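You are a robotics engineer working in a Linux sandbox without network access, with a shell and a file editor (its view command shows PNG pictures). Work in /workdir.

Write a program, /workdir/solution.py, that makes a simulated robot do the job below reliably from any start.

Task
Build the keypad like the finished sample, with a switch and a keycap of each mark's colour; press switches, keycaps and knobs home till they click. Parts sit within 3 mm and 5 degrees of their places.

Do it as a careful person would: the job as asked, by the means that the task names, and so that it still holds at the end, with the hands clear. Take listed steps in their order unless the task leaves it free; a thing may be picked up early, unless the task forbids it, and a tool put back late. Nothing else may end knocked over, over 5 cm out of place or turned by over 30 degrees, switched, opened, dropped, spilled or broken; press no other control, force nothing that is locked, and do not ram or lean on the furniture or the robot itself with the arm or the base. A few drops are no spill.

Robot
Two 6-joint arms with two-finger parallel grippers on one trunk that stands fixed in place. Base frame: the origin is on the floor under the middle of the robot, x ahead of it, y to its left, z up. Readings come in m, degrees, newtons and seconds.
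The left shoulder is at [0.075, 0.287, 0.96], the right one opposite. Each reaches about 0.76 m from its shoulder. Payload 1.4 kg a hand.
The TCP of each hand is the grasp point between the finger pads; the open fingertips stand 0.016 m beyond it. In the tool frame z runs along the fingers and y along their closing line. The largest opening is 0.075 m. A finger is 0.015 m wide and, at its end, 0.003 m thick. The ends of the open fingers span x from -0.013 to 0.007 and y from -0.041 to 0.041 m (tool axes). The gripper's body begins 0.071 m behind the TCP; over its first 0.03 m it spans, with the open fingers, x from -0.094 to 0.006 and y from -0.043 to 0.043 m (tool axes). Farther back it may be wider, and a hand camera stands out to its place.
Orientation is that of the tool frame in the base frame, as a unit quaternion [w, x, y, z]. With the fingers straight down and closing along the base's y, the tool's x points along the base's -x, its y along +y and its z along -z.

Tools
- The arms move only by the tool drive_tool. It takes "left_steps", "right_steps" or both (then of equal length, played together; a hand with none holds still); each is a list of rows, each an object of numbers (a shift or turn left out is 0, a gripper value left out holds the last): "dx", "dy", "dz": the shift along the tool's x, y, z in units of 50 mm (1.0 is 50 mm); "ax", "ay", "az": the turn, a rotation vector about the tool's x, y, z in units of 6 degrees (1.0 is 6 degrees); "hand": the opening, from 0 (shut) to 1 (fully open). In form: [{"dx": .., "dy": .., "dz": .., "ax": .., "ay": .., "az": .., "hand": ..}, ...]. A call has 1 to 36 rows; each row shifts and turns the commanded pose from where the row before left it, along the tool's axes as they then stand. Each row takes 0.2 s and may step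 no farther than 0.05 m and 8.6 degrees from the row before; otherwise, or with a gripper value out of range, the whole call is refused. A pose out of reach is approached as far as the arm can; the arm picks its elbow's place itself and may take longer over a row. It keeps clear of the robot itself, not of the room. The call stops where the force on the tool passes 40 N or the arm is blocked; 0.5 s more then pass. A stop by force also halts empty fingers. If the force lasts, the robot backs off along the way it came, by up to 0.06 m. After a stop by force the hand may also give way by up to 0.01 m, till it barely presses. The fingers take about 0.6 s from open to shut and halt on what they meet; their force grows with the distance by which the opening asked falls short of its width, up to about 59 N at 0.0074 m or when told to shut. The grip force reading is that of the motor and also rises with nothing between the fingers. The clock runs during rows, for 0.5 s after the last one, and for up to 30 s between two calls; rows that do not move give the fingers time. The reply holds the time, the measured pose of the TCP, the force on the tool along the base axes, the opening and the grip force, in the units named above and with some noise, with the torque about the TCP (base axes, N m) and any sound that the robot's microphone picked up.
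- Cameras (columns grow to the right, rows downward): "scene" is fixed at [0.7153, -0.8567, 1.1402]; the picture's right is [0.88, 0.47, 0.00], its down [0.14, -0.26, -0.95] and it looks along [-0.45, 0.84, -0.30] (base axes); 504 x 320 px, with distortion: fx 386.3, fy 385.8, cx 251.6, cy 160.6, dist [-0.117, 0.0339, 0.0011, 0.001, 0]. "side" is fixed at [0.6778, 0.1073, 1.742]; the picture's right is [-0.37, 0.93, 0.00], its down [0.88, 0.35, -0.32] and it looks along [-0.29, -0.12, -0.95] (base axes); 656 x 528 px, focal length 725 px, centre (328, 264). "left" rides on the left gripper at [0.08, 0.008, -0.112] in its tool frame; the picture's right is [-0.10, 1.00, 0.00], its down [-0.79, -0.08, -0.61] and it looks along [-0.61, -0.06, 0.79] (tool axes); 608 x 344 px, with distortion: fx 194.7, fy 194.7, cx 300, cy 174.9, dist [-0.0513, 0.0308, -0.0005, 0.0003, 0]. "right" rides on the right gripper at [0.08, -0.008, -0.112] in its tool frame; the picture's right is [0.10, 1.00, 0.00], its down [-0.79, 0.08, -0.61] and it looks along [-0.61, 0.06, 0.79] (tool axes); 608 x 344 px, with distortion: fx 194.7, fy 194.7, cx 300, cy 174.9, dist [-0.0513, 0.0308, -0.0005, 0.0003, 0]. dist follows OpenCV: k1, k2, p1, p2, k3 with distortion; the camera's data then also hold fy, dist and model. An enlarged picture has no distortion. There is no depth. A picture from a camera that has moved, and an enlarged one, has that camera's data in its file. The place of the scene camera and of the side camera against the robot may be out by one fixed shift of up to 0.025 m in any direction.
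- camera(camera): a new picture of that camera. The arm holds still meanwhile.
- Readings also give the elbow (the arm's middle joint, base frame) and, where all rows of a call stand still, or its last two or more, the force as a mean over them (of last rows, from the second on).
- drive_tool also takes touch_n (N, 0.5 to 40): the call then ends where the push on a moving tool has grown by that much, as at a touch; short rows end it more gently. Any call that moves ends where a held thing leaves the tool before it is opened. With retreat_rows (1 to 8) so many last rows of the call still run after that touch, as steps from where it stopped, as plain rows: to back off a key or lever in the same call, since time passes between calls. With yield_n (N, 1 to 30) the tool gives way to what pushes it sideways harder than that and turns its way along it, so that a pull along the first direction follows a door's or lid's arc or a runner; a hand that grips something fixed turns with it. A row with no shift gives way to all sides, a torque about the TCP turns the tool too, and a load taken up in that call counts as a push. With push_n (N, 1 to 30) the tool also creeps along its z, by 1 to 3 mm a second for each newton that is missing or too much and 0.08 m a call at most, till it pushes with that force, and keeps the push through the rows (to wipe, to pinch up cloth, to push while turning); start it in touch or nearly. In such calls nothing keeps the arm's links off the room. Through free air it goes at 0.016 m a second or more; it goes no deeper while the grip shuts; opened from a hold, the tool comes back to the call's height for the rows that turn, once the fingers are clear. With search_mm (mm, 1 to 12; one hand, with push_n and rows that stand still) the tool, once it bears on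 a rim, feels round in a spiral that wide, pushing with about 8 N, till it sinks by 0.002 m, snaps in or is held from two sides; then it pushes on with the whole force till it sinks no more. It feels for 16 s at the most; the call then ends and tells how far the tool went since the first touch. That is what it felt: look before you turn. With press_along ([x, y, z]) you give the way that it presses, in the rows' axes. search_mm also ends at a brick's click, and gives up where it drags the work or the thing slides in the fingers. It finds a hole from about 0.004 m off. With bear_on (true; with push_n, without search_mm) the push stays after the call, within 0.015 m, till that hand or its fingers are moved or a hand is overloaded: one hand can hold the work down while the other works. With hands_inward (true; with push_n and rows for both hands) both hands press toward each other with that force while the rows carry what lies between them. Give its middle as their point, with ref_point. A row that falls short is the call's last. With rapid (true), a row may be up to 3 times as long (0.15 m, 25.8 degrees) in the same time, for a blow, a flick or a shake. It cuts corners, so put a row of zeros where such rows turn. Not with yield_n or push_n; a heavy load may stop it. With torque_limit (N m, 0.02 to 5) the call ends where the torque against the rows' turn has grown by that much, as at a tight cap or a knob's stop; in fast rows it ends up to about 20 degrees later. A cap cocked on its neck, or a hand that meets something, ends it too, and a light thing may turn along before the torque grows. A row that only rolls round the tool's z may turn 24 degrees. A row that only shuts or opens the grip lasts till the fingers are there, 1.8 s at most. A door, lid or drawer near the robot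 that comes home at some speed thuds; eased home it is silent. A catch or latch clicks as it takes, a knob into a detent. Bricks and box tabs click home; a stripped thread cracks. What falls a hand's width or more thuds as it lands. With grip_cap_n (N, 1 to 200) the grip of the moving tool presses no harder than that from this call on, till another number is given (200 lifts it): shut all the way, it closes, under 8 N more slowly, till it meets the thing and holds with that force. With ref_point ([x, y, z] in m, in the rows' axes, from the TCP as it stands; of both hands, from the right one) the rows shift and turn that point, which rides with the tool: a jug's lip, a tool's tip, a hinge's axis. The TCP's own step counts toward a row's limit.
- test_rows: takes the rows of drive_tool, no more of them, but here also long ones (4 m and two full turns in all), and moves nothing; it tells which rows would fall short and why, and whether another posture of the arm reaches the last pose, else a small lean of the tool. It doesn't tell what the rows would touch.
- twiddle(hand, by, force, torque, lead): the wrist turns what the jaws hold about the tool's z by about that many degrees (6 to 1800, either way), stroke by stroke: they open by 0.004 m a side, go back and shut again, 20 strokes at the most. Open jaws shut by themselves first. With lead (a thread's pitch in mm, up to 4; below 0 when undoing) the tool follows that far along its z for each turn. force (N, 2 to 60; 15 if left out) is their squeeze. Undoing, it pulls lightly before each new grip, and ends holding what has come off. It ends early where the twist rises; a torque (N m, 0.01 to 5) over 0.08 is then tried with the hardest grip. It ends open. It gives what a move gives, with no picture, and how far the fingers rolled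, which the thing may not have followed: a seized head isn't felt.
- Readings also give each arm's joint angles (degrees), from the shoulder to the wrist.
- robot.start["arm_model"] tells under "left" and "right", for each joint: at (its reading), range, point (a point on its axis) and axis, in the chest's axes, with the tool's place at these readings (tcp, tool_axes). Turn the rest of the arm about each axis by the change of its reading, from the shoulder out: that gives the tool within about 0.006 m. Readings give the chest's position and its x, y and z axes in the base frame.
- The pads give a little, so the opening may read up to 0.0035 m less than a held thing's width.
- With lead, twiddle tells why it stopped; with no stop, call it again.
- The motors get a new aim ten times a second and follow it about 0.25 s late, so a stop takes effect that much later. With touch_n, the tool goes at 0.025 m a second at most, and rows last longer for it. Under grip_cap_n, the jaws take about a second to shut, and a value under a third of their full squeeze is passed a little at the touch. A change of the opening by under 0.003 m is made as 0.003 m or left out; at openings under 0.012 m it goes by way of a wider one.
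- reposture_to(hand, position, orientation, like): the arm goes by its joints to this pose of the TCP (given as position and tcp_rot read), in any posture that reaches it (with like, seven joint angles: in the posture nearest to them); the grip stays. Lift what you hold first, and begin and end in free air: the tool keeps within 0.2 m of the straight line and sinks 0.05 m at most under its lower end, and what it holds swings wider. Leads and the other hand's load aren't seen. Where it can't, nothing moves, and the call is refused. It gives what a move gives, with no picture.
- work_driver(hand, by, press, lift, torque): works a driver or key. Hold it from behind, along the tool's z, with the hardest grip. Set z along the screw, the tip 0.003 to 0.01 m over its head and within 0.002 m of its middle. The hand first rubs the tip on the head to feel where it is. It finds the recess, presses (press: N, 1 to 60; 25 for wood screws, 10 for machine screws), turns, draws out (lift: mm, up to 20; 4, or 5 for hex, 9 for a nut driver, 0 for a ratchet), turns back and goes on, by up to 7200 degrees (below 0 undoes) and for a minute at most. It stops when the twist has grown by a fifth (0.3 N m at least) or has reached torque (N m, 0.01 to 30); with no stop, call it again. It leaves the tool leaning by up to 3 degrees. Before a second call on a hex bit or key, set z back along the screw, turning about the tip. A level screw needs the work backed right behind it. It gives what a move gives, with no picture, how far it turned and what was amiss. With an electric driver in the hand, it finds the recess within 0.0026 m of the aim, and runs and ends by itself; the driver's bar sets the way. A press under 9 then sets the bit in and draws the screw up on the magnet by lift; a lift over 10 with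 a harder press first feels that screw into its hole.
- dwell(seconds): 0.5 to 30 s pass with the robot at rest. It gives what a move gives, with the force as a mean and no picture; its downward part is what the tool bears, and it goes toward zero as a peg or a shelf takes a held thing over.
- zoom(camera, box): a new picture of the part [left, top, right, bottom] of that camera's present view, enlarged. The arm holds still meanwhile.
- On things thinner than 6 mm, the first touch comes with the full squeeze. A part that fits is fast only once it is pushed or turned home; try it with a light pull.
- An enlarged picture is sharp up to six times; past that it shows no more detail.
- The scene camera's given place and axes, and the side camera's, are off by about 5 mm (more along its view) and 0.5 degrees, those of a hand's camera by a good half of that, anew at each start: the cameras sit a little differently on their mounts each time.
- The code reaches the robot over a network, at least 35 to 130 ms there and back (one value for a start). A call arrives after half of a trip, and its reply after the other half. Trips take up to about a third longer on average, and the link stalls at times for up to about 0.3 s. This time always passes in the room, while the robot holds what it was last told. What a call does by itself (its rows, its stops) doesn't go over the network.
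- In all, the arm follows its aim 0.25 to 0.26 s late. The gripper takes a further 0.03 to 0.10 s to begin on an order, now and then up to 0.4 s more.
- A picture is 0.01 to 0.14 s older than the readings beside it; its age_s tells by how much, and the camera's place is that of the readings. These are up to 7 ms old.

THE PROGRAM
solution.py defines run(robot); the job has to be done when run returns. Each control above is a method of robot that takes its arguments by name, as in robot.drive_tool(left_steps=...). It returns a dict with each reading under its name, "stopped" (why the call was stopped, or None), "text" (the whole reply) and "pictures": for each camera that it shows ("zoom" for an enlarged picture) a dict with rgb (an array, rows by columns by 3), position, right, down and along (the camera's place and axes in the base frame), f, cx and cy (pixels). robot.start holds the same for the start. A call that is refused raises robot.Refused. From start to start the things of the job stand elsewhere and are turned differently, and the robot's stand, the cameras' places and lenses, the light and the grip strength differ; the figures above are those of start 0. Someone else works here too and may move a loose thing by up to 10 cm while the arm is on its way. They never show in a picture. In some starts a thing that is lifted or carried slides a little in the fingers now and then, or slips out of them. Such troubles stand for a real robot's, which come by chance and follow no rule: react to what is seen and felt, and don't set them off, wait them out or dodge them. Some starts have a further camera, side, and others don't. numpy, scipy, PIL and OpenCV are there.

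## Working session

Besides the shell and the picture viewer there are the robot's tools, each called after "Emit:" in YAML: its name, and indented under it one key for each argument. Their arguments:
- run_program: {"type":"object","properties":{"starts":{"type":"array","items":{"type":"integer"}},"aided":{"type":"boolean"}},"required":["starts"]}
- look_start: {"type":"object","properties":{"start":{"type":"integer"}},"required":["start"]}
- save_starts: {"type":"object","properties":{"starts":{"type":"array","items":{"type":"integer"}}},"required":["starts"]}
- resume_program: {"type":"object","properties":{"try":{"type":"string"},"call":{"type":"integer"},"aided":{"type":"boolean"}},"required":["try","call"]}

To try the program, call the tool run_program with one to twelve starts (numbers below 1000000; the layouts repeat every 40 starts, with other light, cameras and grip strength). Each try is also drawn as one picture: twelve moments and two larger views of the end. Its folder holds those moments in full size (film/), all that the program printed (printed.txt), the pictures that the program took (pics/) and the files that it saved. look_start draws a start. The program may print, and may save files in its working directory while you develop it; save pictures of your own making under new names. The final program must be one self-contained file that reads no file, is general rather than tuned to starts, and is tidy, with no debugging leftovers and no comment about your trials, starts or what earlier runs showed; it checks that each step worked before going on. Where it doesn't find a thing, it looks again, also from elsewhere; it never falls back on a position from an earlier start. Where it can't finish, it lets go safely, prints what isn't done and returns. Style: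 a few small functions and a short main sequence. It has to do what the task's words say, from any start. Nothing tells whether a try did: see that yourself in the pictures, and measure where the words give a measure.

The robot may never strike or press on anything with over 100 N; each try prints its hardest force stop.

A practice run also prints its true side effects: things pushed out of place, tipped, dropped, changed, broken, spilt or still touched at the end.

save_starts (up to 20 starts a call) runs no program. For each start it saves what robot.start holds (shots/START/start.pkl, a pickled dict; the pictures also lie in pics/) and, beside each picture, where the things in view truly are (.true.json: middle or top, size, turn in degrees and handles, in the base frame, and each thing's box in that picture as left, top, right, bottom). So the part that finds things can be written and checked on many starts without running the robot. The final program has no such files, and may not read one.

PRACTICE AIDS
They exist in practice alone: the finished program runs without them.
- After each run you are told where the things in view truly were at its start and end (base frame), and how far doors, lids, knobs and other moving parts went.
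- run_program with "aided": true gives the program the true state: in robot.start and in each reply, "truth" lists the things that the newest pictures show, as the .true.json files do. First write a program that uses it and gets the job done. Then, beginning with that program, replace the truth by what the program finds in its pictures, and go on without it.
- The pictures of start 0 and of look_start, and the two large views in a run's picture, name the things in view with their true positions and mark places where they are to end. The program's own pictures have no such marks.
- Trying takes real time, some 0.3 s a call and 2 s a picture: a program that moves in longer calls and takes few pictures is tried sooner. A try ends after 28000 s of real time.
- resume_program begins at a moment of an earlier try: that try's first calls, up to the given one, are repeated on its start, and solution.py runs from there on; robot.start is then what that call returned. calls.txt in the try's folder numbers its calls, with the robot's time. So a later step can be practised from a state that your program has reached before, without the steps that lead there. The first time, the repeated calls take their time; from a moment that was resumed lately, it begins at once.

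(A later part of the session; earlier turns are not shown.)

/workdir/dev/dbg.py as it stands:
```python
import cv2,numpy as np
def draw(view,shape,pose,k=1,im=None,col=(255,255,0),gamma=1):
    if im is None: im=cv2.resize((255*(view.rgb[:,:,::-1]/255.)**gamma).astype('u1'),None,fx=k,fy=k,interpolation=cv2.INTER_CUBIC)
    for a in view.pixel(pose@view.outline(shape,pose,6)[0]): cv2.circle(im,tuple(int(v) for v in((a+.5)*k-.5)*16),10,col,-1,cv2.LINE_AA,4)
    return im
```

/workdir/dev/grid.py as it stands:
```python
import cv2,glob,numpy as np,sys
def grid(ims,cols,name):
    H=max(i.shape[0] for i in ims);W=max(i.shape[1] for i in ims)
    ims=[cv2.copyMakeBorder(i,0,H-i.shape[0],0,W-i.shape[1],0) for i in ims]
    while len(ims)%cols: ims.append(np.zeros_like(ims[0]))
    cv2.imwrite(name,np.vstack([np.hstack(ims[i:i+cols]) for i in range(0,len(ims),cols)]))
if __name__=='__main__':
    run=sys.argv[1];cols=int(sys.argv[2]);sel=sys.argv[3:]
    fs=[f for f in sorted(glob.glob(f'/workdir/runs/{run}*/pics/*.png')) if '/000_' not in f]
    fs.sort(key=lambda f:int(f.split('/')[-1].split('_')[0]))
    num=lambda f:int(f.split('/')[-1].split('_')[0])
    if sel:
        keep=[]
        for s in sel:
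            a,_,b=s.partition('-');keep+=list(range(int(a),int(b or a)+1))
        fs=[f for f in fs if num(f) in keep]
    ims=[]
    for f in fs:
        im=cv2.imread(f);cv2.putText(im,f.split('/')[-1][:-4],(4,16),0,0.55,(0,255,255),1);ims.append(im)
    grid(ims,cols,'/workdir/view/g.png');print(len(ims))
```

Emit:
run_program:
  starts: [9001,9004,9008,9012,9015,9018,9023,9029,9033,9038]

```text
start 9001: the program ran to its end; ended at 1054 s after 577 calls; force stops 0; side effects: none; picture: runs/048_start9001/film.png
truly, at the start (base frame, m): keypad case middle [0.562, 0.032, 0.768], turned -78.0 degrees; keypad bezel middle [0.405, 0.07, 0.754], turned -90.0 degrees; green key switch middle [0.359, 0.242, 0.758], turned -105.0 degrees; green keycap middle [0.601, -0.159, 0.755], turned 135.0 degrees; red key switch middle [0.405, 0.327, 0.758], turned -60.0 degrees; red keycap middle [0.485, 0.135, 0.755], turned 115.0 degrees; blue key switch middle [0.482, -0.005, 0.758], turned 56.0 degrees; blue keycap middle [0.434, 0.21, 0.755], turned 73.0 degrees; yellow key switch middle [0.356, 0.117, 0.758], turned -78.0 degrees; yellow keycap middle [0.471, 0.036, 0.755], turned 120.0 degrees; purple key switch middle [0.537, 0.185, 0.758], turned -90.0 degrees; purple keycap middle [0.514, -0.116, 0.755], turned -35.0 degrees; orange key switch middle [0.36, 0.402, 0.758], turned -118.0 degrees; orange keycap middle [0.441, -0.081, 0.755], turned 59.0 degrees; brass knob middle [0.469, 0.089, 0.758], turned -150.0 degrees; brass knob middle [0.357, -0.054, 0.758], turned 28.0 degrees
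truly, at the end (base frame, m): keypad case middle [0.399, 0.285, 0.768], turned -81.0 degrees; keypad bezel middle [0.399, 0.285, 0.77], turned -81.0 degrees; green key switch middle [0.392, 0.332, 0.769], turned -172.0 degrees; green keycap middle [0.392, 0.332, 0.777], turned 8.0 degrees; red key switch middle [0.395, 0.313, 0.769], turned -172.0 degrees; red keycap middle [0.395, 0.313, 0.777], turned 100.0 degrees; blue key switch middle [0.398, 0.294, 0.769], turned 9.0 degrees; blue keycap middle [0.398, 0.294, 0.777], turned 9.0 degrees; yellow key switch middle [0.401, 0.275, 0.769], turned -171.0 degrees; yellow keycap middle [0.401, 0.275, 0.777], turned 100.0 degrees; purple key switch middle [0.404, 0.257, 0.769], turned -171.0 degrees; purple keycap middle [0.404, 0.257, 0.777], turned 9.0 degrees; orange key switch middle [0.407, 0.238, 0.769], turned 99.0 degrees; orange keycap middle [0.407, 0.238, 0.777], turned 9.0 degrees; brass knob middle [0.412, 0.21, 0.782], turned -140.0 degrees; brass knob middle [0.387, 0.36, 0.782], turned 69.0 degrees

start 9004: the program ran to its end; ended at 1152 s after 651 calls; force stops 0; side effects: none; picture: runs/048_start9004/film.png
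truly, at the start (base frame, m): keypad case middle [0.551, -0.08, 0.768], turned 105.0 degrees; keypad bezel middle [0.405, -0.03, 0.754], turned -90.0 degrees; green key switch middle [0.451, 0.105, 0.758], turned 25.0 degrees; green keycap middle [0.465, -0.066, 0.755], turned 23.0 degrees; red key switch middle [0.497, 0.052, 0.758], turned 148.0 degrees; red keycap middle [0.453, -0.261, 0.755], turned 89.0 degrees; blue key switch middle [0.397, 0.318, 0.758], turned -46.0 degrees; blue keycap middle [0.456, -0.154, 0.755], turned 89.0 degrees; yellow key switch middle [0.365, 0.196, 0.758], turned 173.0 degrees; yellow keycap middle [0.362, 0.126, 0.755], turned -38.0 degrees; purple key switch middle [0.356, -0.107, 0.758], turned 169.0 degrees; purple keycap middle [0.574, -0.25, 0.755], turned -93.0 degrees; orange key switch middle [0.4, 0.209, 0.758], turned -78.0 degrees; orange keycap middle [0.443, -0.3, 0.755], turned -30.0 degrees; brass knob middle [0.414, -0.153, 0.758], turned -7.0 degrees; brass knob middle [0.393, -0.296, 0.758], turned -172.0 degrees
truly, at the end (base frame, m): keypad case middle [0.493, -0.195, 0.768], turned 105.0 degrees; keypad bezel middle [0.493, -0.196, 0.77], turned -74.0 degrees; green key switch middle [0.505, -0.241, 0.769], turned 15.0 degrees; green keycap middle [0.505, -0.241, 0.777], turned 105.0 degrees; red key switch middle [0.5, -0.223, 0.769], turned -165.0 degrees; red keycap middle [0.5, -0.223, 0.777], turned 105.0 degrees; blue key switch middle [0.495, -0.204, 0.769], turned -74.0 degrees; blue keycap middle [0.495, -0.204, 0.777], turned 15.0 degrees; yellow key switch middle [0.49, -0.186, 0.769], turned -165.0 degrees; yellow keycap middle [0.49, -0.186, 0.777], turned 15.0 degrees; purple key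 switch middle [0.485, -0.168, 0.769], turned -74.0 degrees; purple keycap middle [0.485, -0.168, 0.777], turned -165.0 degrees; orange key switch middle [0.48, -0.149, 0.769], turned -74.0 degrees; orange keycap middle [0.48, -0.149, 0.777], turned 15.0 degrees; brass knob middle [0.472, -0.122, 0.782], turned -6.0 degrees; brass knob middle [0.513, -0.269, 0.782], turned -171.0 degrees
case: it is not where it was seen

start 9008: the program ran to its end; ended at 1094 s after 623 calls; force stops 0; side effects: none; picture: runs/048_start9008/film.png
truly, at the start (base frame, m): keypad case middle [0.526, -0.019, 0.768], turned -94.0 degrees; keypad bezel middle [0.355, 0.12, 0.754], turned -90.0 degrees; green key switch middle [0.343, 0.451, 0.758], turned 4.0 degrees; green keycap middle [0.468, 0.029, 0.755], turned 160.0 degrees; red key switch middle [0.345, 0.391, 0.758], turned -76.0 degrees; red keycap middle [0.393, -0.065, 0.755], turned -130.0 degrees; blue key switch middle [0.334, 0.275, 0.758], turned 7.0 degrees; blue keycap middle [0.424, 0.163, 0.755], turned 130.0 degrees; yellow key switch middle [0.301, 0.066, 0.758], turned -101.0 degrees; yellow keycap middle [0.421, 0.048, 0.755], turned -167.0 degrees; purple key switch middle [0.443, 0.224, 0.758], turned 24.0 degrees; purple keycap middle [0.443, -0.071, 0.755], turned -1.0 degrees; orange key switch middle [0.322, 0.35, 0.758], turned 38.0 degrees; orange keycap middle [0.426, -0.111, 0.755], turned -142.0 degrees; brass knob middle [0.46, 0.083, 0.758], turned -166.0 degrees; brass knob middle [0.341, -0.008, 0.758], turned 61.0 degrees
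truly, at the end (base frame, m): keypad case middle [0.412, 0.232, 0.768], turned -67.0 degrees; keypad bezel middle [0.412, 0.232, 0.77], turned -66.0 degrees; green key switch middle [0.393, 0.276, 0.769], turned -66.0 degrees; green keycap middle [0.393, 0.276, 0.777], turned 23.0 degrees; red key switch middle [0.401, 0.259, 0.769], turned -156.0 degrees; red keycap middle [0.401, 0.259, 0.777], turned 114.0 degrees; blue key switch middle [0.408, 0.241, 0.769], turned -67.0 degrees; blue keycap middle [0.408, 0.241, 0.777], turned 23.0 degrees; yellow key switch middle [0.416, 0.224, 0.769], turned -156.0 degrees; yellow keycap middle [0.416, 0.224, 0.777], turned -157.0 degrees; purple key switch middle [0.423, 0.206, 0.769], turned -67.0 degrees; purple keycap middle [0.423, 0.206, 0.777], turned -157.0 degrees; orange key switch middle [0.431, 0.189, 0.769], turned 23.0 degrees; orange keycap middle [0.431, 0.189, 0.777], turned 23.0 degrees; brass knob middle [0.442, 0.163, 0.782], turned -169.0 degrees; brass knob middle [0.382, 0.302, 0.782], turned 59.0 degrees
white bezel: it slipped out of the fingers
white bezel: it slipped out of the fingers

start 9012: the program ran to its end; ended at 2198 s after 1132 calls; force stops 2, the hardest at 40 N; side effects: none; picture: runs/048_start9012/film.png
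truly, at the start (base frame, m): keypad case middle [0.52, 0.07, 0.768], turned -90.0 degrees; keypad bezel middle [0.405, 0.07, 0.754], turned -90.0 degrees; green key switch middle [0.455, 0.076, 0.758], turned -64.0 degrees; green keycap middle [0.594, -0.094, 0.755], turned -81.0 degrees; red key switch middle [0.42, 0.402, 0.758], turned -45.0 degrees; red keycap middle [0.569, -0.165, 0.755], turned -166.0 degrees; blue key switch middle [0.458, 0.026, 0.758], turned 21.0 degrees; blue keycap middle [0.499, -0.077, 0.755], turned 17.0 degrees; yellow key switch middle [0.394, 0.266, 0.758], turned -176.0 degrees; yellow keycap middle [0.417, -0.079, 0.755], turned 64.0 degrees; purple key switch middle [0.45, 0.273, 0.758], turned -144.0 degrees; purple keycap middle [0.573, -0.024, 0.755], turned -126.0 degrees; orange key switch middle [0.397, 0.204, 0.758], turned -49.0 degrees; orange keycap middle [0.453, -0.027, 0.755], turned -1.0 degrees; brass knob middle [0.545, -0.075, 0.758], turned -105.0 degrees; brass knob middle [0.413, -0.211, 0.758], turned -152.0 degrees
truly, at the end (base frame, m): keypad case middle [0.473, 0.107, 0.768], turned -92.0 degrees; keypad bezel middle [0.473, 0.107, 0.77], turned -92.0 degrees; green key switch middle [0.474, 0.155, 0.769], turned 88.0 degrees; green keycap middle [0.474, 0.155, 0.777], turned 179.0 degrees; red key switch middle [0.474, 0.136, 0.769], turned -94.0 degrees; red keycap middle [0.474, 0.136, 0.777], turned 89.0 degrees; blue key switch middle [0.473, 0.117, 0.769], turned 178.0 degrees; blue keycap middle [0.473, 0.117, 0.777], turned 178.0 degrees; yellow key switch middle [0.472, 0.098, 0.769], turned 87.0 degrees; yellow keycap middle [0.472, 0.098, 0.777], turned -3.0 degrees; purple key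 switch middle [0.472, 0.079, 0.769], turned 178.0 degrees; purple keycap middle [0.472, 0.079, 0.777], turned 89.0 degrees; orange key switch middle [0.471, 0.06, 0.769], turned -93.0 degrees; orange keycap middle [0.471, 0.06, 0.777], turned -91.0 degrees; brass knob middle [0.475, 0.183, 0.782], turned 44.0 degrees; brass knob middle [0.47, 0.031, 0.782], turned -109.0 degrees
blue keycap: it is not where it was seen
blue keycap: the fingers missed it
blue keycap: it is out of reach this way
blue keycap: it is out of reach this way
blue keycap: the fingers missed it
blue keycap: the fingers missed it
blue keycap: it is out of reach this way

start 9015: the program ran to its end; ended at 1201 s after 660 calls; force stops 0; side effects: none; picture: runs/048_start9015/film.png
truly, at the start (base frame, m): keypad case middle [0.57, -0.08, 0.768], turned -90.0 degrees; keypad bezel middle [0.508, -0.056, 0.754], turned -91.0 degrees; green key switch middle [0.424, -0.001, 0.758], turned 107.0 degrees; green keycap middle [0.454, -0.334, 0.755], turned -138.0 degrees; red key switch middle [0.428, 0.251, 0.758], turned 18.0 degrees; red keycap middle [0.536, -0.198, 0.755], turned -87.0 degrees; blue key switch middle [0.406, 0.04, 0.758], turned -35.0 degrees; blue keycap middle [0.437, -0.071, 0.755], turned 23.0 degrees; yellow key switch middle [0.491, 0.295, 0.758], turned 3.0 degrees; yellow keycap middle [0.629, 0.009, 0.755], turned -18.0 degrees; purple key switch middle [0.458, 0.014, 0.758], turned 102.0 degrees; purple keycap middle [0.555, -0.275, 0.755], turned 110.0 degrees; orange key switch middle [0.47, 0.243, 0.758], turned -97.0 degrees; orange keycap middle [0.552, -0.33, 0.755], turned 69.0 degrees; brass knob middle [0.447, -0.189,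 0.758], turned 146.0 degrees; brass knob middle [0.396, -0.231, 0.758], turned 138.0 degrees
truly, at the end (base frame, m): keypad case middle [0.447, -0.235, 0.768], turned -73.0 degrees; keypad bezel middle [0.447, -0.236, 0.77], turned 107.0 degrees; green key switch middle [0.433, -0.19, 0.769], turned -73.0 degrees; green keycap middle [0.433, -0.19, 0.777], turned 107.0 degrees; red key switch middle [0.439, -0.208, 0.769], turned -163.0 degrees; red keycap middle [0.439, -0.208, 0.777], turned -162.0 degrees; blue key switch middle [0.444, -0.226, 0.769], turned 106.0 degrees; blue keycap middle [0.444, -0.226, 0.777], turned 17.0 degrees; yellow key switch middle [0.45, -0.244, 0.769], turned -165.0 degrees; yellow keycap middle [0.45, -0.244, 0.777], turned 107.0 degrees; purple key switch middle [0.455, -0.263, 0.769], turned 18.0 degrees; purple keycap middle [0.455, -0.263, 0.777], turned 17.0 degrees; orange key switch middle [0.461, -0.281, 0.769], turned -73.0 degrees; orange keycap middle [0.461, -0.281, 0.777], turned 17.0 degrees; brass knob middle [0.469, -0.308, 0.782], turned 61.0 degrees; brass knob middle [0.425, -0.162, 0.782], turned 65.0 degrees

start 9018: the program ran to its end; ended at 1188 s after 628 calls; force stops 0; side effects: none; picture: runs/048_start9018/film.png
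truly, at the start (base frame, m): keypad case middle [0.534, -0.113, 0.768], turned -100.0 degrees; keypad bezel middle [0.405, 0.02, 0.754], turned -90.0 degrees; green key switch middle [0.435, 0.172, 0.758], turned 113.0 degrees; green keycap middle [0.521, 0.032, 0.755], turned -3.0 degrees; red key switch middle [0.405, 0.247, 0.758], turned 74.0 degrees; red keycap middle [0.433, -0.195, 0.755], turned -151.0 degrees; blue key switch middle [0.357, 0.009, 0.758], turned -8.0 degrees; blue keycap middle [0.34, 0.161, 0.755], turned 29.0 degrees; yellow key switch middle [0.433, -0.113, 0.758], turned 160.0 degrees; yellow keycap middle [0.552, 0.097, 0.755], turned 156.0 degrees; purple key switch middle [0.371, -0.135, 0.758], turned 8.0 degrees; purple keycap middle [0.457, 0.008, 0.755], turned 33.0 degrees; orange key switch middle [0.357, 0.077, 0.758], turned -76.0 degrees; orange keycap middle [0.467, 0.049, 0.755], turned -67.0 degrees; brass knob middle [0.477, 0.1, 0.758], turned 155.0 degrees; brass knob middle [0.394, -0.276, 0.758], turned 42.0 degrees
truly, at the end (base frame, m): keypad case middle [0.489, -0.153, 0.768], turned -96.0 degrees; keypad bezel middle [0.49, -0.152, 0.77], turned -96.0 degrees; green key switch middle [0.494, -0.106, 0.769], turned 84.0 degrees; green keycap middle [0.494, -0.106, 0.777], turned -6.0 degrees; red key switch middle [0.492, -0.124, 0.769], turned 85.0 degrees; red keycap middle [0.492, -0.124, 0.777], turned 174.0 degrees; blue key switch middle [0.49, -0.143, 0.769], turned 86.0 degrees; blue keycap middle [0.49, -0.143, 0.777], turned -6.0 degrees; yellow key switch middle [0.488, -0.162, 0.769], turned -96.0 degrees; yellow keycap middle [0.488, -0.162, 0.777], turned 174.0 degrees; purple key switch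 middle [0.487, -0.181, 0.769], turned 85.0 degrees; purple keycap middle [0.487, -0.181, 0.777], turned 84.0 degrees; orange key switch middle [0.485, -0.2, 0.769], turned -7.0 degrees; orange keycap middle [0.485, -0.2, 0.777], turned -96.0 degrees; brass knob middle [0.482, -0.229, 0.782], turned 118.0 degrees; brass knob middle [0.497, -0.077, 0.782], turned -128.0 degrees
case: the case is not where it was seen

start 9023: the program ran to its end; ended at 1307 s after 695 calls; force stops 0; side effects: none; picture: runs/048_start9023/film.png
truly, at the start (base frame, m): keypad case middle [0.534, 0.088, 0.768], turned 90.0 degrees; keypad bezel middle [0.455, 0.07, 0.754], turned -90.0 degrees; green key switch middle [0.467, 0.245, 0.758], turned 162.0 degrees; green keycap middle [0.653, 0.147, 0.755], turned -14.0 degrees; red key switch middle [0.416, 0.296, 0.758], turned -120.0 degrees; red keycap middle [0.625, -0.085, 0.755], turned -39.0 degrees; blue key switch middle [0.412, 0.198, 0.758], turned -150.0 degrees; blue keycap middle [0.463, -0.064, 0.755], turned -176.0 degrees; yellow key switch middle [0.488, 0.33, 0.758], turned 60.0 degrees; yellow keycap middle [0.396, -0.034, 0.755], turned 85.0 degrees; purple key switch middle [0.4, 0.024, 0.758], turned 67.0 degrees; purple keycap middle [0.621, -0.195, 0.755], turned -15.0 degrees; orange key switch middle [0.445, 0.336, 0.758], turned -5.0 degrees; orange keycap middle [0.552, -0.153, 0.755], turned 11.0 degrees; brass knob middle [0.508, -0.085, 0.758], turned 134.0 degrees; brass knob middle [0.42, -0.096, 0.758], turned 153.0 degrees
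truly, at the end (base frame, m): keypad case middle [0.476, 0.285, 0.768], turned 89.0 degrees; keypad bezel middle [0.475, 0.285, 0.77], turned 89.0 degrees; green key switch middle [0.475, 0.237, 0.769], turned -180.0 degrees; green keycap middle [0.475, 0.237, 0.777], turned 180.0 degrees; red key switch middle [0.476, 0.256, 0.769], turned 0.0 degrees; red keycap middle [0.476, 0.256, 0.777], turned 89.0 degrees; blue key switch middle [0.476, 0.275, 0.769], turned -90.0 degrees; blue keycap middle [0.476, 0.275, 0.777], turned -1.0 degrees; yellow key switch middle [0.476, 0.294, 0.769], turned 91.0 degrees; yellow keycap middle [0.476, 0.294, 0.777], turned -90.0 degrees; purple key switch middle [0.476, 0.313, 0.769], turned 178.0 degrees; purple keycap middle [0.476, 0.313, 0.777], turned -1.0 degrees; orange key switch middle [0.477, 0.332, 0.769], turned -1.0 degrees; orange keycap middle [0.477, 0.332, 0.777], turned 179.0 degrees; brass knob middle [0.477, 0.361, 0.782], turned -31.0 degrees; brass knob middle [0.475, 0.209, 0.782], turned 91.0 degrees

start 9029: the program ran to its end; ended at 1040 s after 560 calls; force stops 0; side effects: none; picture: runs/048_start9029/film.png
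truly, at the start (base frame, m): keypad case middle [0.499, 0.076, 0.768], turned -92.0 degrees; keypad bezel middle [0.405, 0.07, 0.754], turned -90.0 degrees; green key switch middle [0.576, 0.139, 0.758], turned 126.0 degrees; green keycap middle [0.571, 0.073, 0.755], turned 145.0 degrees; red key switch middle [0.373, 0.315, 0.758], turned 32.0 degrees; red keycap middle [0.401, -0.125, 0.755], turned -115.0 degrees; blue key switch middle [0.417, 0.457, 0.758], turned 13.0 degrees; blue keycap middle [0.431, -0.069, 0.755], turned 41.0 degrees; yellow key switch middle [0.514, -0.08, 0.758], turned 172.0 degrees; yellow keycap middle [0.368, 0.237, 0.755], turned -163.0 degrees; purple key switch middle [0.349, 0.116, 0.758], turned 166.0 degrees; purple keycap middle [0.586, -0.064, 0.755], turned -80.0 degrees; orange key switch middle [0.42, 0.353, 0.758], turned 61.0 degrees; orange keycap middle [0.444, 0.137, 0.755], turned 68.0 degrees; brass knob middle [0.474, -0.081, 0.758], turned 142.0 degrees; brass knob middle [0.396, -0.19, 0.758], turned 172.0 degrees
truly, at the end (base frame, m): keypad case middle [0.499, 0.075, 0.768], turned -91.0 degrees; keypad bezel middle [0.499, 0.075, 0.77], turned -91.0 degrees; green key switch middle [0.5, 0.123, 0.769], turned 87.0 degrees; green keycap middle [0.5, 0.123, 0.777], turned 89.0 degrees; red key switch middle [0.5, 0.104, 0.769], turned -2.0 degrees; red keycap middle [0.5, 0.104, 0.777], turned 179.0 degrees; blue key switch middle [0.499, 0.085, 0.769], turned -93.0 degrees; blue keycap middle [0.499, 0.085, 0.777], turned -1.0 degrees; yellow key switch middle [0.499, 0.066, 0.769], turned -1.0 degrees; yellow keycap middle [0.499, 0.066, 0.777], turned 179.0 degrees; purple key switch middle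 [0.498, 0.047, 0.769], turned 89.0 degrees; purple keycap middle [0.498, 0.047, 0.777], turned 179.0 degrees; orange key switch middle [0.498, 0.028, 0.769], turned -1.0 degrees; orange keycap middle [0.498, 0.028, 0.777], turned -1.0 degrees; brass knob middle [0.497, -0.001, 0.782], turned 155.0 degrees; brass knob middle [0.501, 0.151, 0.782], turned 15.0 degrees

start 9033: the program ran to its end; ended at 1819 s after 998 calls; force stops 0; side effects: none; picture: runs/048_start9033/film.png
truly, at the start (base frame, m): keypad case middle [0.542, 0.035, 0.768], turned -85.0 degrees; keypad bezel middle [0.455, 0.07, 0.754], turned -90.0 degrees; green key switch middle [0.567, 0.158, 0.758], turned -62.0 degrees; green keycap middle [0.382, 0.107, 0.755], turned -8.0 degrees; red key switch middle [0.485, 0.413, 0.758], turned 160.0 degrees; red keycap middle [0.649, -0.126, 0.755], turned -93.0 degrees; blue key switch middle [0.423, 0.258, 0.758], turned 123.0 degrees; blue keycap middle [0.618, -0.031, 0.755], turned -121.0 degrees; yellow key switch middle [0.489, 0.219, 0.758], turned -142.0 degrees; yellow keycap middle [0.456, -0.054, 0.755], turned 40.0 degrees; purple key switch middle [0.495, 0.366, 0.758], turned -151.0 degrees; purple keycap middle [0.635, 0.073, 0.755], turned 81.0 degrees; orange key switch middle [0.628, 0.131, 0.758], turned 98.0 degrees; orange keycap middle [0.404, -0.203, 0.755], turned -133.0 degrees; brass knob middle [0.406, 0.007, 0.758], turned -108.0 degrees; brass knob middle [0.461, -0.114, 0.758], turned -170.0 degrees
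truly, at the end (base frame, m): keypad case middle [0.415, -0.145, 0.768], turned -49.0 degrees; keypad bezel middle [0.415, -0.145, 0.77], turned 131.0 degrees; green key switch middle [0.384, -0.108, 0.769], turned 131.0 degrees; green keycap middle [0.384, -0.108, 0.777], turned -140.0 degrees; red key switch middle [0.397, -0.123, 0.769], turned 131.0 degrees; red keycap middle [0.661, -0.118, 0.755], turned -77.0 degrees; blue key switch middle [0.409, -0.137, 0.769], turned 42.0 degrees; blue keycap middle [0.409, -0.137, 0.777], turned 130.0 degrees; yellow key switch middle [0.421, -0.152, 0.769], turned 131.0 degrees; yellow keycap middle [0.421, -0.152, 0.777], turned -139.0 degrees; purple key switch middle [0.434, -0.166, 0.769], turned 42.0 degrees; purple keycap middle [0.434, -0.166, 0.777], turned -140.0 degrees; orange key switch middle [0.446, -0.181, 0.769], turned -50.0 degrees; orange keycap middle [0.446, -0.181, 0.777], turned -139.0 degrees; brass knob middle [0.366, -0.087, 0.782], turned -113.0 degrees; brass knob middle [0.465, -0.202, 0.782], turned 32.0 degrees
case: it is not where it was seen
red keycap: the fingers missed it
red keycap: it is not where it was seen
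red keycap: it is not where it was seen
red keycap: it is not where it was seen
red keycap: it is not where it was seen
red keycap: it is not where it was seen
red keycap: the arm does not get there
red keycap: the arm does not get there
red keycap: it is not where it was seen
red keycap: the arm does not get there
red keycap: the arm does not get there
red keycap: the hand does not get round it
red keycap: the arm does not get there
red keycap: it is not where it was seen
blue keycap: the case is not where it was seen
Not done: red keycap

start 9038: the program ran to its end; ended at 1234 s after 652 calls; force stops 0; side effects: none; picture: runs/048_start9038/film.png
truly, at the start (base frame, m): keypad case middle [0.465, -0.094, 0.768], turned -85.0 degrees; keypad bezel middle [0.331, -0.108, 0.754], turned -101.0 degrees; green key switch middle [0.524, 0.029, 0.758], turned -132.0 degrees; green keycap middle [0.405, -0.002, 0.755], turned -66.0 degrees; red key switch middle [0.402, 0.236, 0.758], turned 19.0 degrees; red keycap middle [0.406, -0.182, 0.755], turned -86.0 degrees; blue key switch middle [0.333, 0.016, 0.758], turned -164.0 degrees; blue keycap middle [0.323, 0.085, 0.755], turned 90.0 degrees; yellow key switch middle [0.355, 0.268, 0.758], turned 69.0 degrees; yellow keycap middle [0.476, -0.216, 0.755], turned 0.0 degrees; purple key switch middle [0.288, 0.101, 0.758], turned -70.0 degrees; purple keycap middle [0.534, -0.074, 0.755], turned -142.0 degrees; orange key switch middle [0.368, 0.083, 0.758], turned 57.0 degrees; orange keycap middle [0.414, -0.275, 0.755], turned 47.0 degrees; brass knob middle [0.525, -0.237, 0.758], turned 178.0 degrees; brass knob middle [0.403, -0.361, 0.758], turned -98.0 degrees
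truly, at the end (base frame, m): keypad case middle [0.465, -0.094, 0.768], turned -85.0 degrees; keypad bezel middle [0.465, -0.094, 0.77], turned -85.0 degrees; green key switch middle [0.461, -0.047, 0.769], turned -85.0 degrees; green keycap middle [0.461, -0.047, 0.777], turned 5.0 degrees; red key switch middle [0.462, -0.066, 0.769], turned 4.0 degrees; red keycap middle [0.462, -0.066, 0.777], turned -85.0 degrees; blue key switch middle [0.464, -0.085, 0.769], turned -85.0 degrees; blue keycap middle [0.464, -0.085, 0.777], turned 95.0 degrees; yellow key switch middle [0.466, -0.103, 0.769], turned 95.0 degrees; yellow keycap middle [0.466, -0.103, 0.777], turned 5.0 degrees; purple key switch middle [0.467, -0.122, 0.769], turned 4.0 degrees; purple keycap middle [0.467, -0.122, 0.777], turned -86.0 degrees; orange key switch middle [0.469, -0.141, 0.769], turned 3.0 degrees; orange keycap middle [0.469, -0.141, 0.777], turned -86.0 degrees; brass knob middle [0.459, -0.018, 0.782], turned 5.0 degrees; brass knob middle [0.471, -0.17, 0.782], turned -103.0 degrees
yellow keycap: it slipped out of the fingers
yellow keycap: it is not where it was seen
yellow keycap: the hand does not get round it
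```

```bash
cd /workdir; ls runs/048_start9033 runs/048_start9033/film; grep -n "" runs/048_start9033/calls.txt | sed -n '1,5p;400,520p' | cut -c1-200
```

```text
runs/048_start9033:
calls.txt
film
film.png
pics
printed.txt
solution.py

runs/048_start9033/film:
00_0s.png
01_62s.png
02_103s.png
03_175s.png
04_281s.png
05_440s.png
06_603s.png
07_828s.png
08_1020s.png
09_1265s.png
10_1479s.png
11_1819s.png
1:1 4.0 s drive_tool
2:2 6.2 s drive_tool
3:3 6.2 s zoom
4:4 10.6 s drive_tool
5:5 10.7 s zoom
400:400 737.6 s drive_tool
401:401 737.7 s zoom
402:402 738.7 s drive_tool
403:403 740.9 s drive_tool
404:404 744.7 s drive_tool
405:405 746.8 s drive_tool
406:406 747.8 s drive_tool
407:407 748.8 s drive_tool
408:408 749.7 s drive_tool
409:409 751.7 s drive_tool
410:410 756.6 s drive_tool
411:411 760.8 s drive_tool
412:412 760.9 s zoom
413:413 763.6 s drive_tool
414:414 766.2 s drive_tool
415:415 766.3 s zoom
416:416 769.3 s drive_tool
417:417 769.4 s zoom
418:418 770.4 s drive_tool
419:419 772.6 s drive_tool
420:420 774.4 s drive_tool
421:421 774.4 s zoom
422:422 777.7 s drive_tool
423:423 777.7 s zoom
424:424 781.4 s drive_tool
425:425 781.5 s zoom
426:426 784.9 s drive_tool
427:427 785.0 s zoom
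428:428 786.5 s drive_tool
429:429 789.9 s drive_tool
430:430 793.2 s drive_tool
431:431 794.5 s drive_tool
432:432 796.5 s drive_tool
433:433 797.5 s drive_tool
434:434 797.5 s zoom
435:435 800.9 s drive_tool
436:436 800.9 s zoom
437:437 804.2 s drive_tool
438:438 804.3 s zoom
439:439 807.8 s drive_tool
440:440 807.8 s zoom
441:441 811.3 s drive_tool
442:442 814.7 s drive_tool
443:443 818.1 s drive_tool
444:444 819.8 s drive_tool
445:445 820.8 s drive_tool
446:446 820.9 s zoom
447:447 825.1 s drive_tool
448:448 825.2 s zoom
449:449 827.9 s drive_tool
450:450 830.5 s drive_tool
451:451 830.6 s zoom
452:452 833.6 s drive_tool
453:453 833.6 s zoom
454:454 834.7 s drive_tool
455:455 836.8 s drive_tool
456:456 841.0 s drive_tool
457:457 841.1 s zoom
458:458 844.5 s drive_tool
459:459 844.6 s zoom
460:460 848.0 s drive_tool
461:461 848.1 s zoom
462:462 851.5 s drive_tool
463:463 851.6 s zoom
464:464 855.0 s drive_tool
465:465 855.1 s zoom
466:466 856.5 s drive_tool
467:467 859.9 s drive_tool
468:468 860.9 s drive_tool
469:469 862.6 s drive_tool
470:470 863.6 s drive_tool
471:471 863.7 s zoom
472:472 868.7 s drive_tool
473:473 868.7 s zoom
474:474 873.0 s drive_tool
475:475 873.0 s zoom
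476:476 877.3 s drive_tool
477:477 877.4 s zoom
478:478 879.9 s drive_tool
479:479 882.5 s drive_tool
480:480 882.5 s zoom
481:481 885.6 s drive_tool
482:482 885.6 s zoom
483:483 886.6 s drive_tool
484:484 887.6 s drive_tool
485:485 889.8 s drive_tool
486:486 892.4 s drive_tool
487:487 893.1 s reposture_to
488:488 894.3 s drive_tool
489:489 894.4 s zoom
490:490 901.0 s drive_tool
491:491 901.1 s zoom
492:492 904.5 s drive_tool
493:493 907.1 s drive_tool
494:494 907.2 s zoom
495:495 910.2 s drive_tool
496:496 910.2 s zoom
497:497 911.5 s drive_tool
498:498 911.5 s zoom
499:499 912.8 s drive_tool
500:500 913.7 s drive_tool
501:501 917.1 s drive_tool
502:502 917.9 s reposture_to
503:503 919.5 s drive_tool
504:504 920.6 s drive_tool
505:505 920.7 s zoom
506:506 927.5 s drive_tool
507:507 927.5 s zoom
508:508 930.9 s drive_tool
509:509 933.5 s drive_tool
510:510 933.6 s zoom
511:511 936.6 s drive_tool
512:512 936.7 s zoom
513:513 937.9 s drive_tool
514:514 937.9 s zoom
515:515 939.3 s drive_tool
516:516 942.7 s drive_tool
517:517 943.5 s reposture_to
518:518 944.7 s drive_tool
519:519 946.0 s drive_tool
520:520 946.1 s zoom
```

View /workdir/runs/048_start9033/film.png

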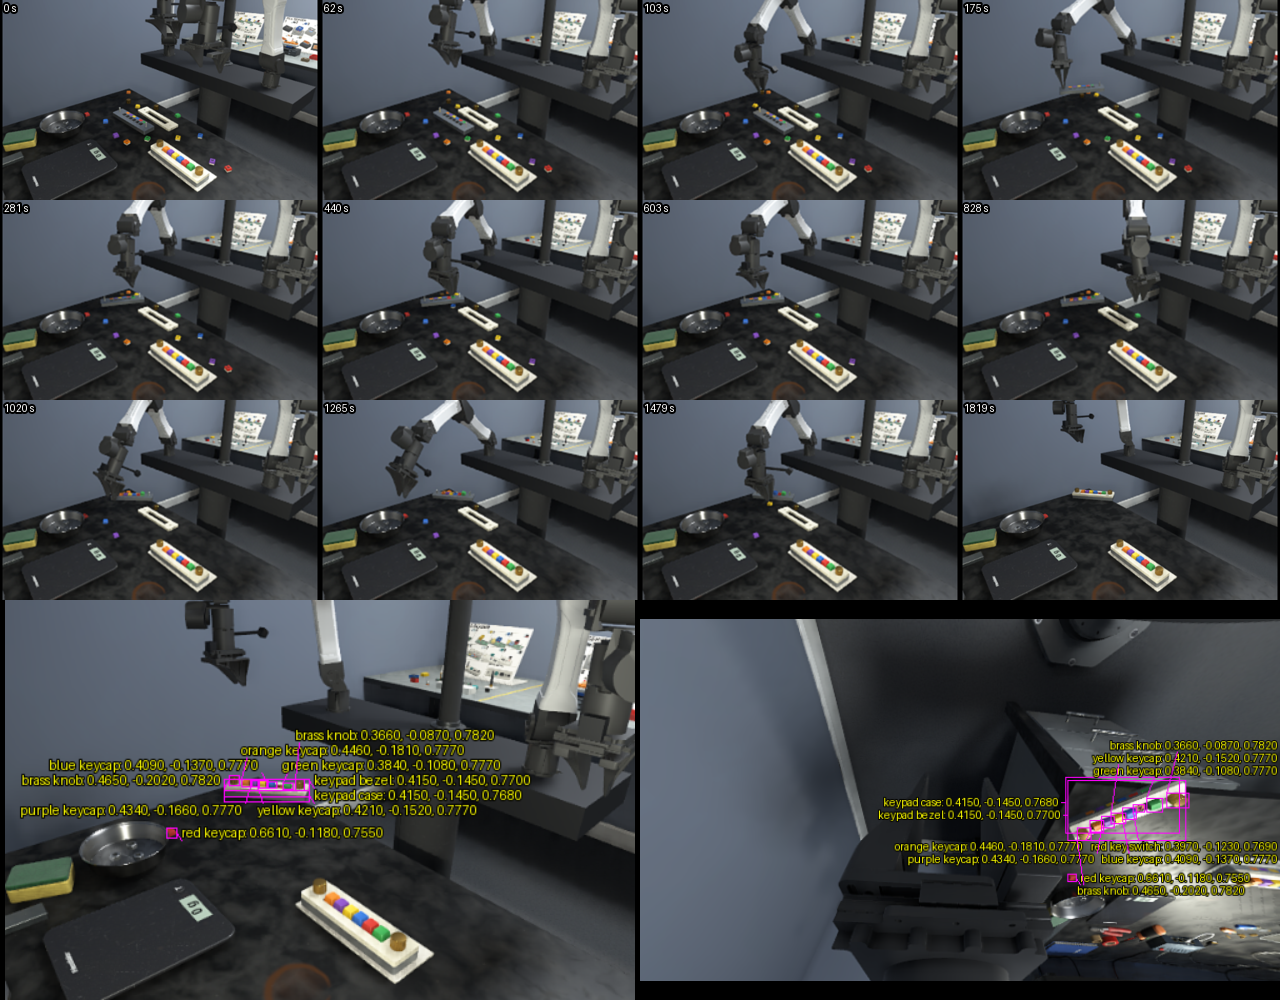

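```bash
cd /workdir; cat dev/wrap.py; cat dev/zl.py; cat dev/show.py
```

```text
"""Debug wrapper: logs and overlays around prog.py."""
import sys,time,pickle,os,traceback; sys.path.insert(0,'/workdir/dev')
import numpy as np,cv2,prog as P
from dbg import draw
np.set_printoptions(precision=1,suppress=True,linewidth=170)
P.Pose.__repr__=lambda s:f'<{(s.p*1000).round(1)} {np.degrees(P.rotvec(s.R)).round(1)}>'
LOG=[None];N=[0];T0=time.time();STAT={}
def log(*a): print(*a,file=LOG[0],flush=True)
def hook(obj,name,after=None,before=None):
    f=getattr(obj,name)
    def g(*a,**k):
        if before: before(*a,**k)
        r=f(*a,**k)
        if after: after(r,*a,**k)
        return r
    setattr(obj,name,g)
def save(view,tag,*pairs):
    im=None
    for (sh,p),c in zip(pairs,((255,255,0),(255,0,255),(0,255,0))*9): im=draw(view,sh,p,im=im,col=c,gamma=.75)
    if im is None: im=view.rgb[:,:,::-1]
    N[0]+=1;cv2.imwrite(f'v{N[0]:03d}_{tag}.jpg',im);return f'v{N[0]:03d}'
last={}
def a_refine(r,view,shape,*a,**k):
    if not hasattr(view,'fits'): view.fits=[]
    view.fits.append((shape,r[0],r[1]));last['view']=view
hook(P.View,'refine',a_refine)
def a_look(v,arm,*a):
    u=last.get('look')
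    if u is not None and last.get('taking') and hasattr(u,'fits'): tk(u,last['hand'])
    last['look']=v;last['hand']=arm.hand
def tk(u,hand):
    sh,p,q=u.fits[-1];log('   take',save(u,'take',(sh,p)),f'q{q:.2f} tip',(p.inv@hand@P.TIP)*1000,f'lean {p.lean/P.DEG:.1f}')
hook(P.Arm,'look',a_look)
def b_take(bench,g):
    last['taking']=True;last['look']=None;R=g.hand.R
    log(f'  plan w{g.width*1000:.0f} {g.part.colour} {g.part.kind.name} {g.arm.side} cost {g.cost:.1f} {'TOPPLED'+str(P.TOPPLED.index(g.part.kind)) if g.part.kind.toppled else ''} tilt {np.degrees(np.arccos(-R[2,2])):.0f} from {g.pose} q{g.part.quality:.2f} to {g.target}',"STOP-OVER" if g.stop else '')
    if g.stop: STAT['relay']=STAT.get('relay',0)+1
def a_take(r,bench,g):
    last['taking']=False;tk(last['look'],last['hand']);log(f'  gripped {g.arm.opening*1000:.1f} lag',g.arm.lag[:3]*1000)
hook(P,'take',a_take,b_take)
def a_send(ok,arm,rows):
    STAT['calls']=STAT.get('calls',0)+1
hook(P.Arm,'send',a_send)
def a_read(r,arm,reply):
    if reply.get('stopped'): log('  STOP',reply['stopped']);STAT['stops']=STAT.get('stops',0)+1
    for l in reply.get('text','').split('\n'):
        if 'out of reach' in l: log('  SHORT',l[:6],l[55:220]);STAT['short']=STAT.get('short',0)+1
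    if reply.get('heard'): log('  heard',reply['heard'])
    last['t']=reply.get('time_s',last.get('t'));last['reply']=reply
hook(P.Arm,'read',a_read)
def a_scan(r,bench,view,sought=None):
    if bench.handled in bench.upset and sought: pickle.dump((view.rgb,view.f,view.centre,view.pose,view.screens,bench.handled),open(f'v{N[0]+1:03d}.pkl','wb'))
    log('  scan',save(view,'scan',*[(p.kind.shape,p.pose) for p in bench.loose][:27]),len(bench.loose),[(p.label,p.kind.toppled and P.TOPPLED.index(p.kind),p.pose,round(p.quality,2)) for p in bench.loose if p.label in bench.upset and p.label==bench.handled])
hook(P.Bench,'scan_parts',a_scan)
def a_survey(r,bench):
    log('case',bench.case,bench.sureness,'sample',bench.sample,bench.colours[:6])
    for p in bench.loose: log('  ',p.colour,p.kind.name,p.pose,f'{p.quality:.2f}')
    for a in bench.arms.values(): log(a.side,'skew',np.degrees(a.skews).round(1).tolist(),'mount',a.mount)
hook(P,'survey',a_survey)
def a_site(r,bench): log('site',r,'case',bench.case,f"t={last.get('t')}")
hook(P,'work_site',a_site)
def b_onaim(arm): last['aim']=arm.aim,arm.tcp
def a_onaim(r,arm):
    if not r: log('  OFF AIM',arm.side,last['aim'],arm.tcp,[l for l in last['reply']['text'].split('\n') if not l.startswith(('left','right','chest'))]);STAT['offaim']=STAT.get('offaim',0)+1
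hook(P.Arm,'on_aim',a_onaim,b_onaim)
def b_held(arm,view,*a): last['g']=arm.gripped
def a_held(r,arm,view,*a):
    if arm.gripped is not last['g']: log('   SLID',last['g'].inv@arm.gripped)
    if arm.holding.kind.case:
        sc=view.screens;view.screens=sc[:2];log('   carried',save(view,'held',(arm.holding.kind.shape,arm.hand@arm.held)),[round(f[2],2) for f in view.fits],arm.hand@arm.held);view.screens=sc
hook(P,'see_held',a_held,b_held)
def b_insert(bench,arm,target): last['target']=target;last['pecks']=0
hook(P,'insert',None,b_insert)
def a_see(view,bench,arm,point,wide=False):
    pairs=[(bench.keypad,bench.case)];o=f'case q{max(f[2] for f in view.fits[-5 if wide else -1:]):.2f} lean {bench.case.lean/P.DEG:.1f} agree {bench.agreement(view,bench.case)}'
    if arm.holding and 'target' in last:
        pairs.append((arm.holding.kind.shape,arm.hand@arm.held));e=(bench.case@last['target']).inv@arm.hand@arm.held
        o+=f" held q{'/'.join(f'{f[2]:.2f}' for f in view.fits[:-6 if wide else -1])} d{(arm.gripped.inv@arm.held).p*1000} rel {e} rim {arm.holding.kind.rim*1000:.1f}"
    sc=view.screens;view.screens=sc[:4];log('   see',save(view,'see',*pairs),'W' if wide else '',o);view.screens=sc
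hook(P,'see_case',a_see)
hook(P.Arm,'press',lambda r,arm,n,rub=0:log(f'   press {n}'))
def a_insp(r,bench,arm,kind,target):
    v=last['view'];b=max(v.fits[-4:],key=lambda f:f[2]);log('  inspect',save(v,'insp',b[:2]),r,f'q{b[2]:.2f}')
hook(P,'in_place',a_insp)
def b_poke(*a): log('  POKE');STAT['poke']=STAT.get('poke',0)+1
hook(P,'poke',None,b_poke)
def b_fit(bench,kind,seat,colour): last['taking']=False;log(f"== {colour} {kind.name} t={last.get('t')} real {time.time()-T0:.0f}")
hook(P,'set_in',None,b_fit)
DROP=None
RNG=np.random.default_rng(5);dropped={}
def arm_drop(bench,arm,target):
    p=arm.holding;key=p.label+(round(float(target.p[0]),3),)
    if DROP and DROP(p) and key not in dropped: dropped[key]=1;last['drop']=arm
hook(P,'insert',None,arm_drop)
def b_send(arm,rows):
    if last.get('drop') is arm and len(rows)>=5 and arm.bottom(arm.tcp)>P.TABLE+.04:
        last['drop']=None;k=int(RNG.integers(0,len(rows)-4));rows[k]['hand']=(arm.opening+.012)/.075;rows[k+3]['hand']=0.0
        rows+=[{'dx':0.0}]*min(3,36-len(rows));log(f'  DROP injected row {k}/{len(rows)} from',arm.tcp,'to',arm.aim)
hook(P.Arm,'send',None,b_send)
ONLY=None
RESUME=None
class Counted:
    def __init__(s,r): s.r=r;s.n=0;s.start=r.start;s.Refused=r.Refused
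    def __getattr__(s,k):
        f=getattr(s.r,k)
        def g(**a): s.n+=1;return f(**a)
        return g
def snapshot(bench,k):
    import copy
    r=bench.robot;b=copy.copy(bench);b.robot=None;b.arms={s:copy.copy(a) for s,a in bench.arms.items()}
    for a in b.arms.values(): a.robot=None;a.lens={**a.lens,'rgb':np.zeros(a.lens['rgb'].shape,'u1')}
    class Pk(pickle.Pickler):
        def persistent_id(s,o): return (P.TOPPLED.index(o) if o.toppled else o.name) if isinstance(o,P.Kind) and not o.case else None
    os.makedirs('st',exist_ok=True);Pk(open(f'st/{r.n}.pkl','wb')).dump((b,k));log(f'#### step {k} call {r.n}')
def restore(robot,f):
    class U(pickle.Unpickler):
        def persistent_load(s,n): return P.TOPPLED[n] if isinstance(n,int) else getattr(P,n.upper())
    b,k=U(open(f,'rb')).load();b.robot=robot
    b.__dict__.setdefault("barred",[])
    for a in b.arms.values(): a.robot=robot
    return b,k
def run(robot):
    robot=Counted(robot);b0=P.build;first=[0]
    def build(bench,kind,seat,colour):
        k=[s is seat for _,s in P.SEATS].index(True)
        if k<first[0]: return True
        RESUME or snapshot(bench,k);return b0(bench,kind,seat,colour)
    P.build=build
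    if RESUME:
        bench,first[0]=restore(robot,RESUME);robot.n=int(RESUME.split('/')[-1][:-4])
        P.Bench=lambda robot:bench;P.survey=lambda bench:None
    if ONLY is not None:
        b=P.build;P.build=lambda bench,kind,seat,colour:b(bench,kind,seat,colour) if ONLY(kind,colour) else True;P.supported=lambda *a:True
    LOG[0]=open('log.txt','w');P.print=lambda *a:(log('!!',*a),last.__setitem__('taking',False),STAT.setdefault('setbacks',[]).append(a[0]))
    try: P.run(robot)
    except Exception: log(traceback.format_exc());raise
    from collections import Counter
    STAT['setbacks']=dict(Counter(STAT.get('setbacks',[])));print(STAT,f'real {time.time()-T0:.0f}');log('END',STAT)
import glob,json,sys
d=glob.glob(f'/workdir/runs/{sys.argv[1]}*')[0];a,b=int(sys.argv[2]),int(sys.argv[3])
calls=[l.split() for l in open(d+'/calls.txt') if l.strip().endswith('zoom')]
fs=sorted(glob.glob(d+'/pics/*zoom.json'),key=lambda f:int(f.split('/')[-1].split('_')[0]))
o=[]
for c,f in zip(calls,fs):
    if a<=int(c[0])<=b:
        j=json.load(open(f));o.append(f"{f.split('/')[-1][:-10]}:z{j['f']/194:.0f}"+(f"{[round(x,3) for x in j['position']]}" if len(sys.argv)>4 else ''))
print(' '.join(o))
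import cv2,glob,sys,os
from grid import grid
d=sorted(glob.glob('/workdir/runs/*'))[-1] if sys.argv[1]=='-' else glob.glob(f'/workdir/runs/{sys.argv[1]}*')[0]
cols=int(sys.argv[2]);fs=[]
for p in sys.argv[3:]: fs+=[f for f in sorted(glob.glob(d+'/'+p)) if '/000_' not in f or '000' in p]
ims=[]
for f in fs:
    im=cv2.imread(f);k=min(1,608/im.shape[1],346/im.shape[0])*float(os.environ.get('K',1));im=cv2.resize(im,None,fx=k,fy=k,interpolation=cv2.INTER_AREA)
    cv2.putText(im,f.split('/')[-1][:-4],(4,16),0,0.55,(0,255,255),1);ims.append(im)
grid(ims,cols,'/workdir/view/g.png');print(d,len(ims))
```

```bash
cd /workdir/dev; python3 zl.py 048_start9033 470 700 p; grep reposture ../runs/048_start9033/calls.txt
```

```text
521:z4[0.332, -0.077, 0.915] 523:z2[0.554, -0.233, 0.858] 526:z2[0.51, -0.11, 0.861] 528:z2[0.555, -0.22, 0.86] 531:z6[0.553, -0.222, 0.817] 533:z6[0.555, -0.226, 0.803] 540:z2[0.425, -0.139, 0.897] 542:z2[0.522, -0.163, 0.868] 545:z6[0.532, -0.154, 0.825] 547:z6[0.537, -0.156, 0.808] 549:z6[0.53, -0.156, 0.825] 557:z2[0.426, -0.127, 0.903] 559:z2[0.528, -0.164, 0.864] 562:z6[0.533, -0.156, 0.826] 564:z6[0.537, -0.154, 0.817] 566:z6[0.527, -0.157, 0.818] 572:z2[0.425, -0.13, 0.901] 574:z2[0.518, -0.151, 0.868] 577:z6[0.531, -0.156, 0.824] 579:z6[0.542, -0.157, 0.815] 587:z2[0.425, -0.128, 0.897] 589:z2[0.52, -0.148, 0.87] 592:z6[0.532, -0.153, 0.825] 594:z6[0.54, -0.159, 0.82] 601:z2[0.427, -0.129, 0.898] 603:z2[0.517, -0.152, 0.868] 606:z6[0.531, -0.155, 0.825] 608:z6[0.539, -0.157, 0.813] 610:z6[0.529, -0.158, 0.818] 618:z2[0.426, -0.128, 0.902] 620:z2[0.583, -0.243, 0.857] 650:z2[0.416, -0.049, 0.87] 656:z2[0.522, -0.158, 0.878] 659:z6[0.532, -0.154, 0.825] 661:z6[0.533, -0.157, 0.799] 668:z2[0.426, -0.13, 0.904] 670:z2[0.584, -0.241, 0.858] 703:z3[0.491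, 0.087, 0.898] 709:z2[0.521, -0.161, 0.875] 712:z6[0.532, -0.152, 0.823] 714:z6[0.535, -0.157, 0.812] 716:z6[0.541, -0.154, 0.842] 719:z6[0.529, -0.156, 0.828] 721:z6[0.539, -0.157, 0.825] 728:z2[0.427, -0.128, 0.903] 730:z2[0.586, -0.242, 0.859] 732:z2[0.533, -0.152, 0.856] 749:z2[0.421, -0.051, 0.869] 756:z2[0.533, -0.172, 0.878]
487 893.1 s reposture_to
502 917.9 s reposture_to
517 943.5 s reposture_to
531 968.6 s reposture_to
545 994.6 s reposture_to
561 1020.9 s reposture_to
568 1035.7 s reposture_to
570 1037.7 s reposture_to
573 1041.2 s reposture_to
576 1045.4 s reposture_to
580 1051.0 s reposture_to
583 1054.8 s reposture_to
586 1058.7 s reposture_to
589 1062.9 s reposture_to
592 1069.7 s reposture_to
598 1084.9 s reposture_to
610 1106.0 s reposture_to
618 1129.8 s reposture_to
620 1132.3 s reposture_to
623 1136.4 s reposture_to
626 1140.4 s reposture_to
629 1145.8 s reposture_to
632 1149.8 s reposture_to
635 1153.9 s reposture_to
638 1158.4 s reposture_to
641 1163.5 s reposture_to
644 1167.6 s reposture_to
650 1179.2 s reposture_to
668 1208.2 s reposture_to
677 1226.7 s reposture_to
679 1229.2 s reposture_to
682 1232.9 s reposture_to
685 1236.7 s reposture_to
689 1244.5 s reposture_to
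695 1259.7 s reposture_to
707 1280.9 s reposture_to
```

```bash
cd /workdir/dev; K=0.7 python3 show.py 048_start9033 3 'pics/523_*png' 'pics/526_*png' 'pics/528_*png' 'pics/531_*png' 'pics/533_*png' 'pics/540_*png' 'pics/542_*png' 'pics/545_*png' 'pics/547_*png' 'pics/549_*png' 'pics/562_*png' 'pics/564_*png' 'pics/566_*png' 'pics/659_*png' 'pics/661_*png'; ls ../runs/048_start9033/pics | sed -n '560,600p' | tr '\n' ' '
```

```text
/workdir/runs/048_start9033 15
957_zoom.png 961_zoom.json 961_zoom.png 963_zoom.json 963_zoom.png 965_zoom.json 965_zoom.png 967_zoom.json 967_zoom.png 974_zoom.json 974_zoom.png 976_zoom.json 976_zoom.png 979_zoom.json 979_zoom.png 981_zoom.json 981_zoom.png 983_zoom.json 983_zoom.png 987_zoom.json 987_zoom.png 989_zoom.json 989_zoom.png 991_zoom.json 991_zoom.png 998_zoom.json 998_zoom.png 
```

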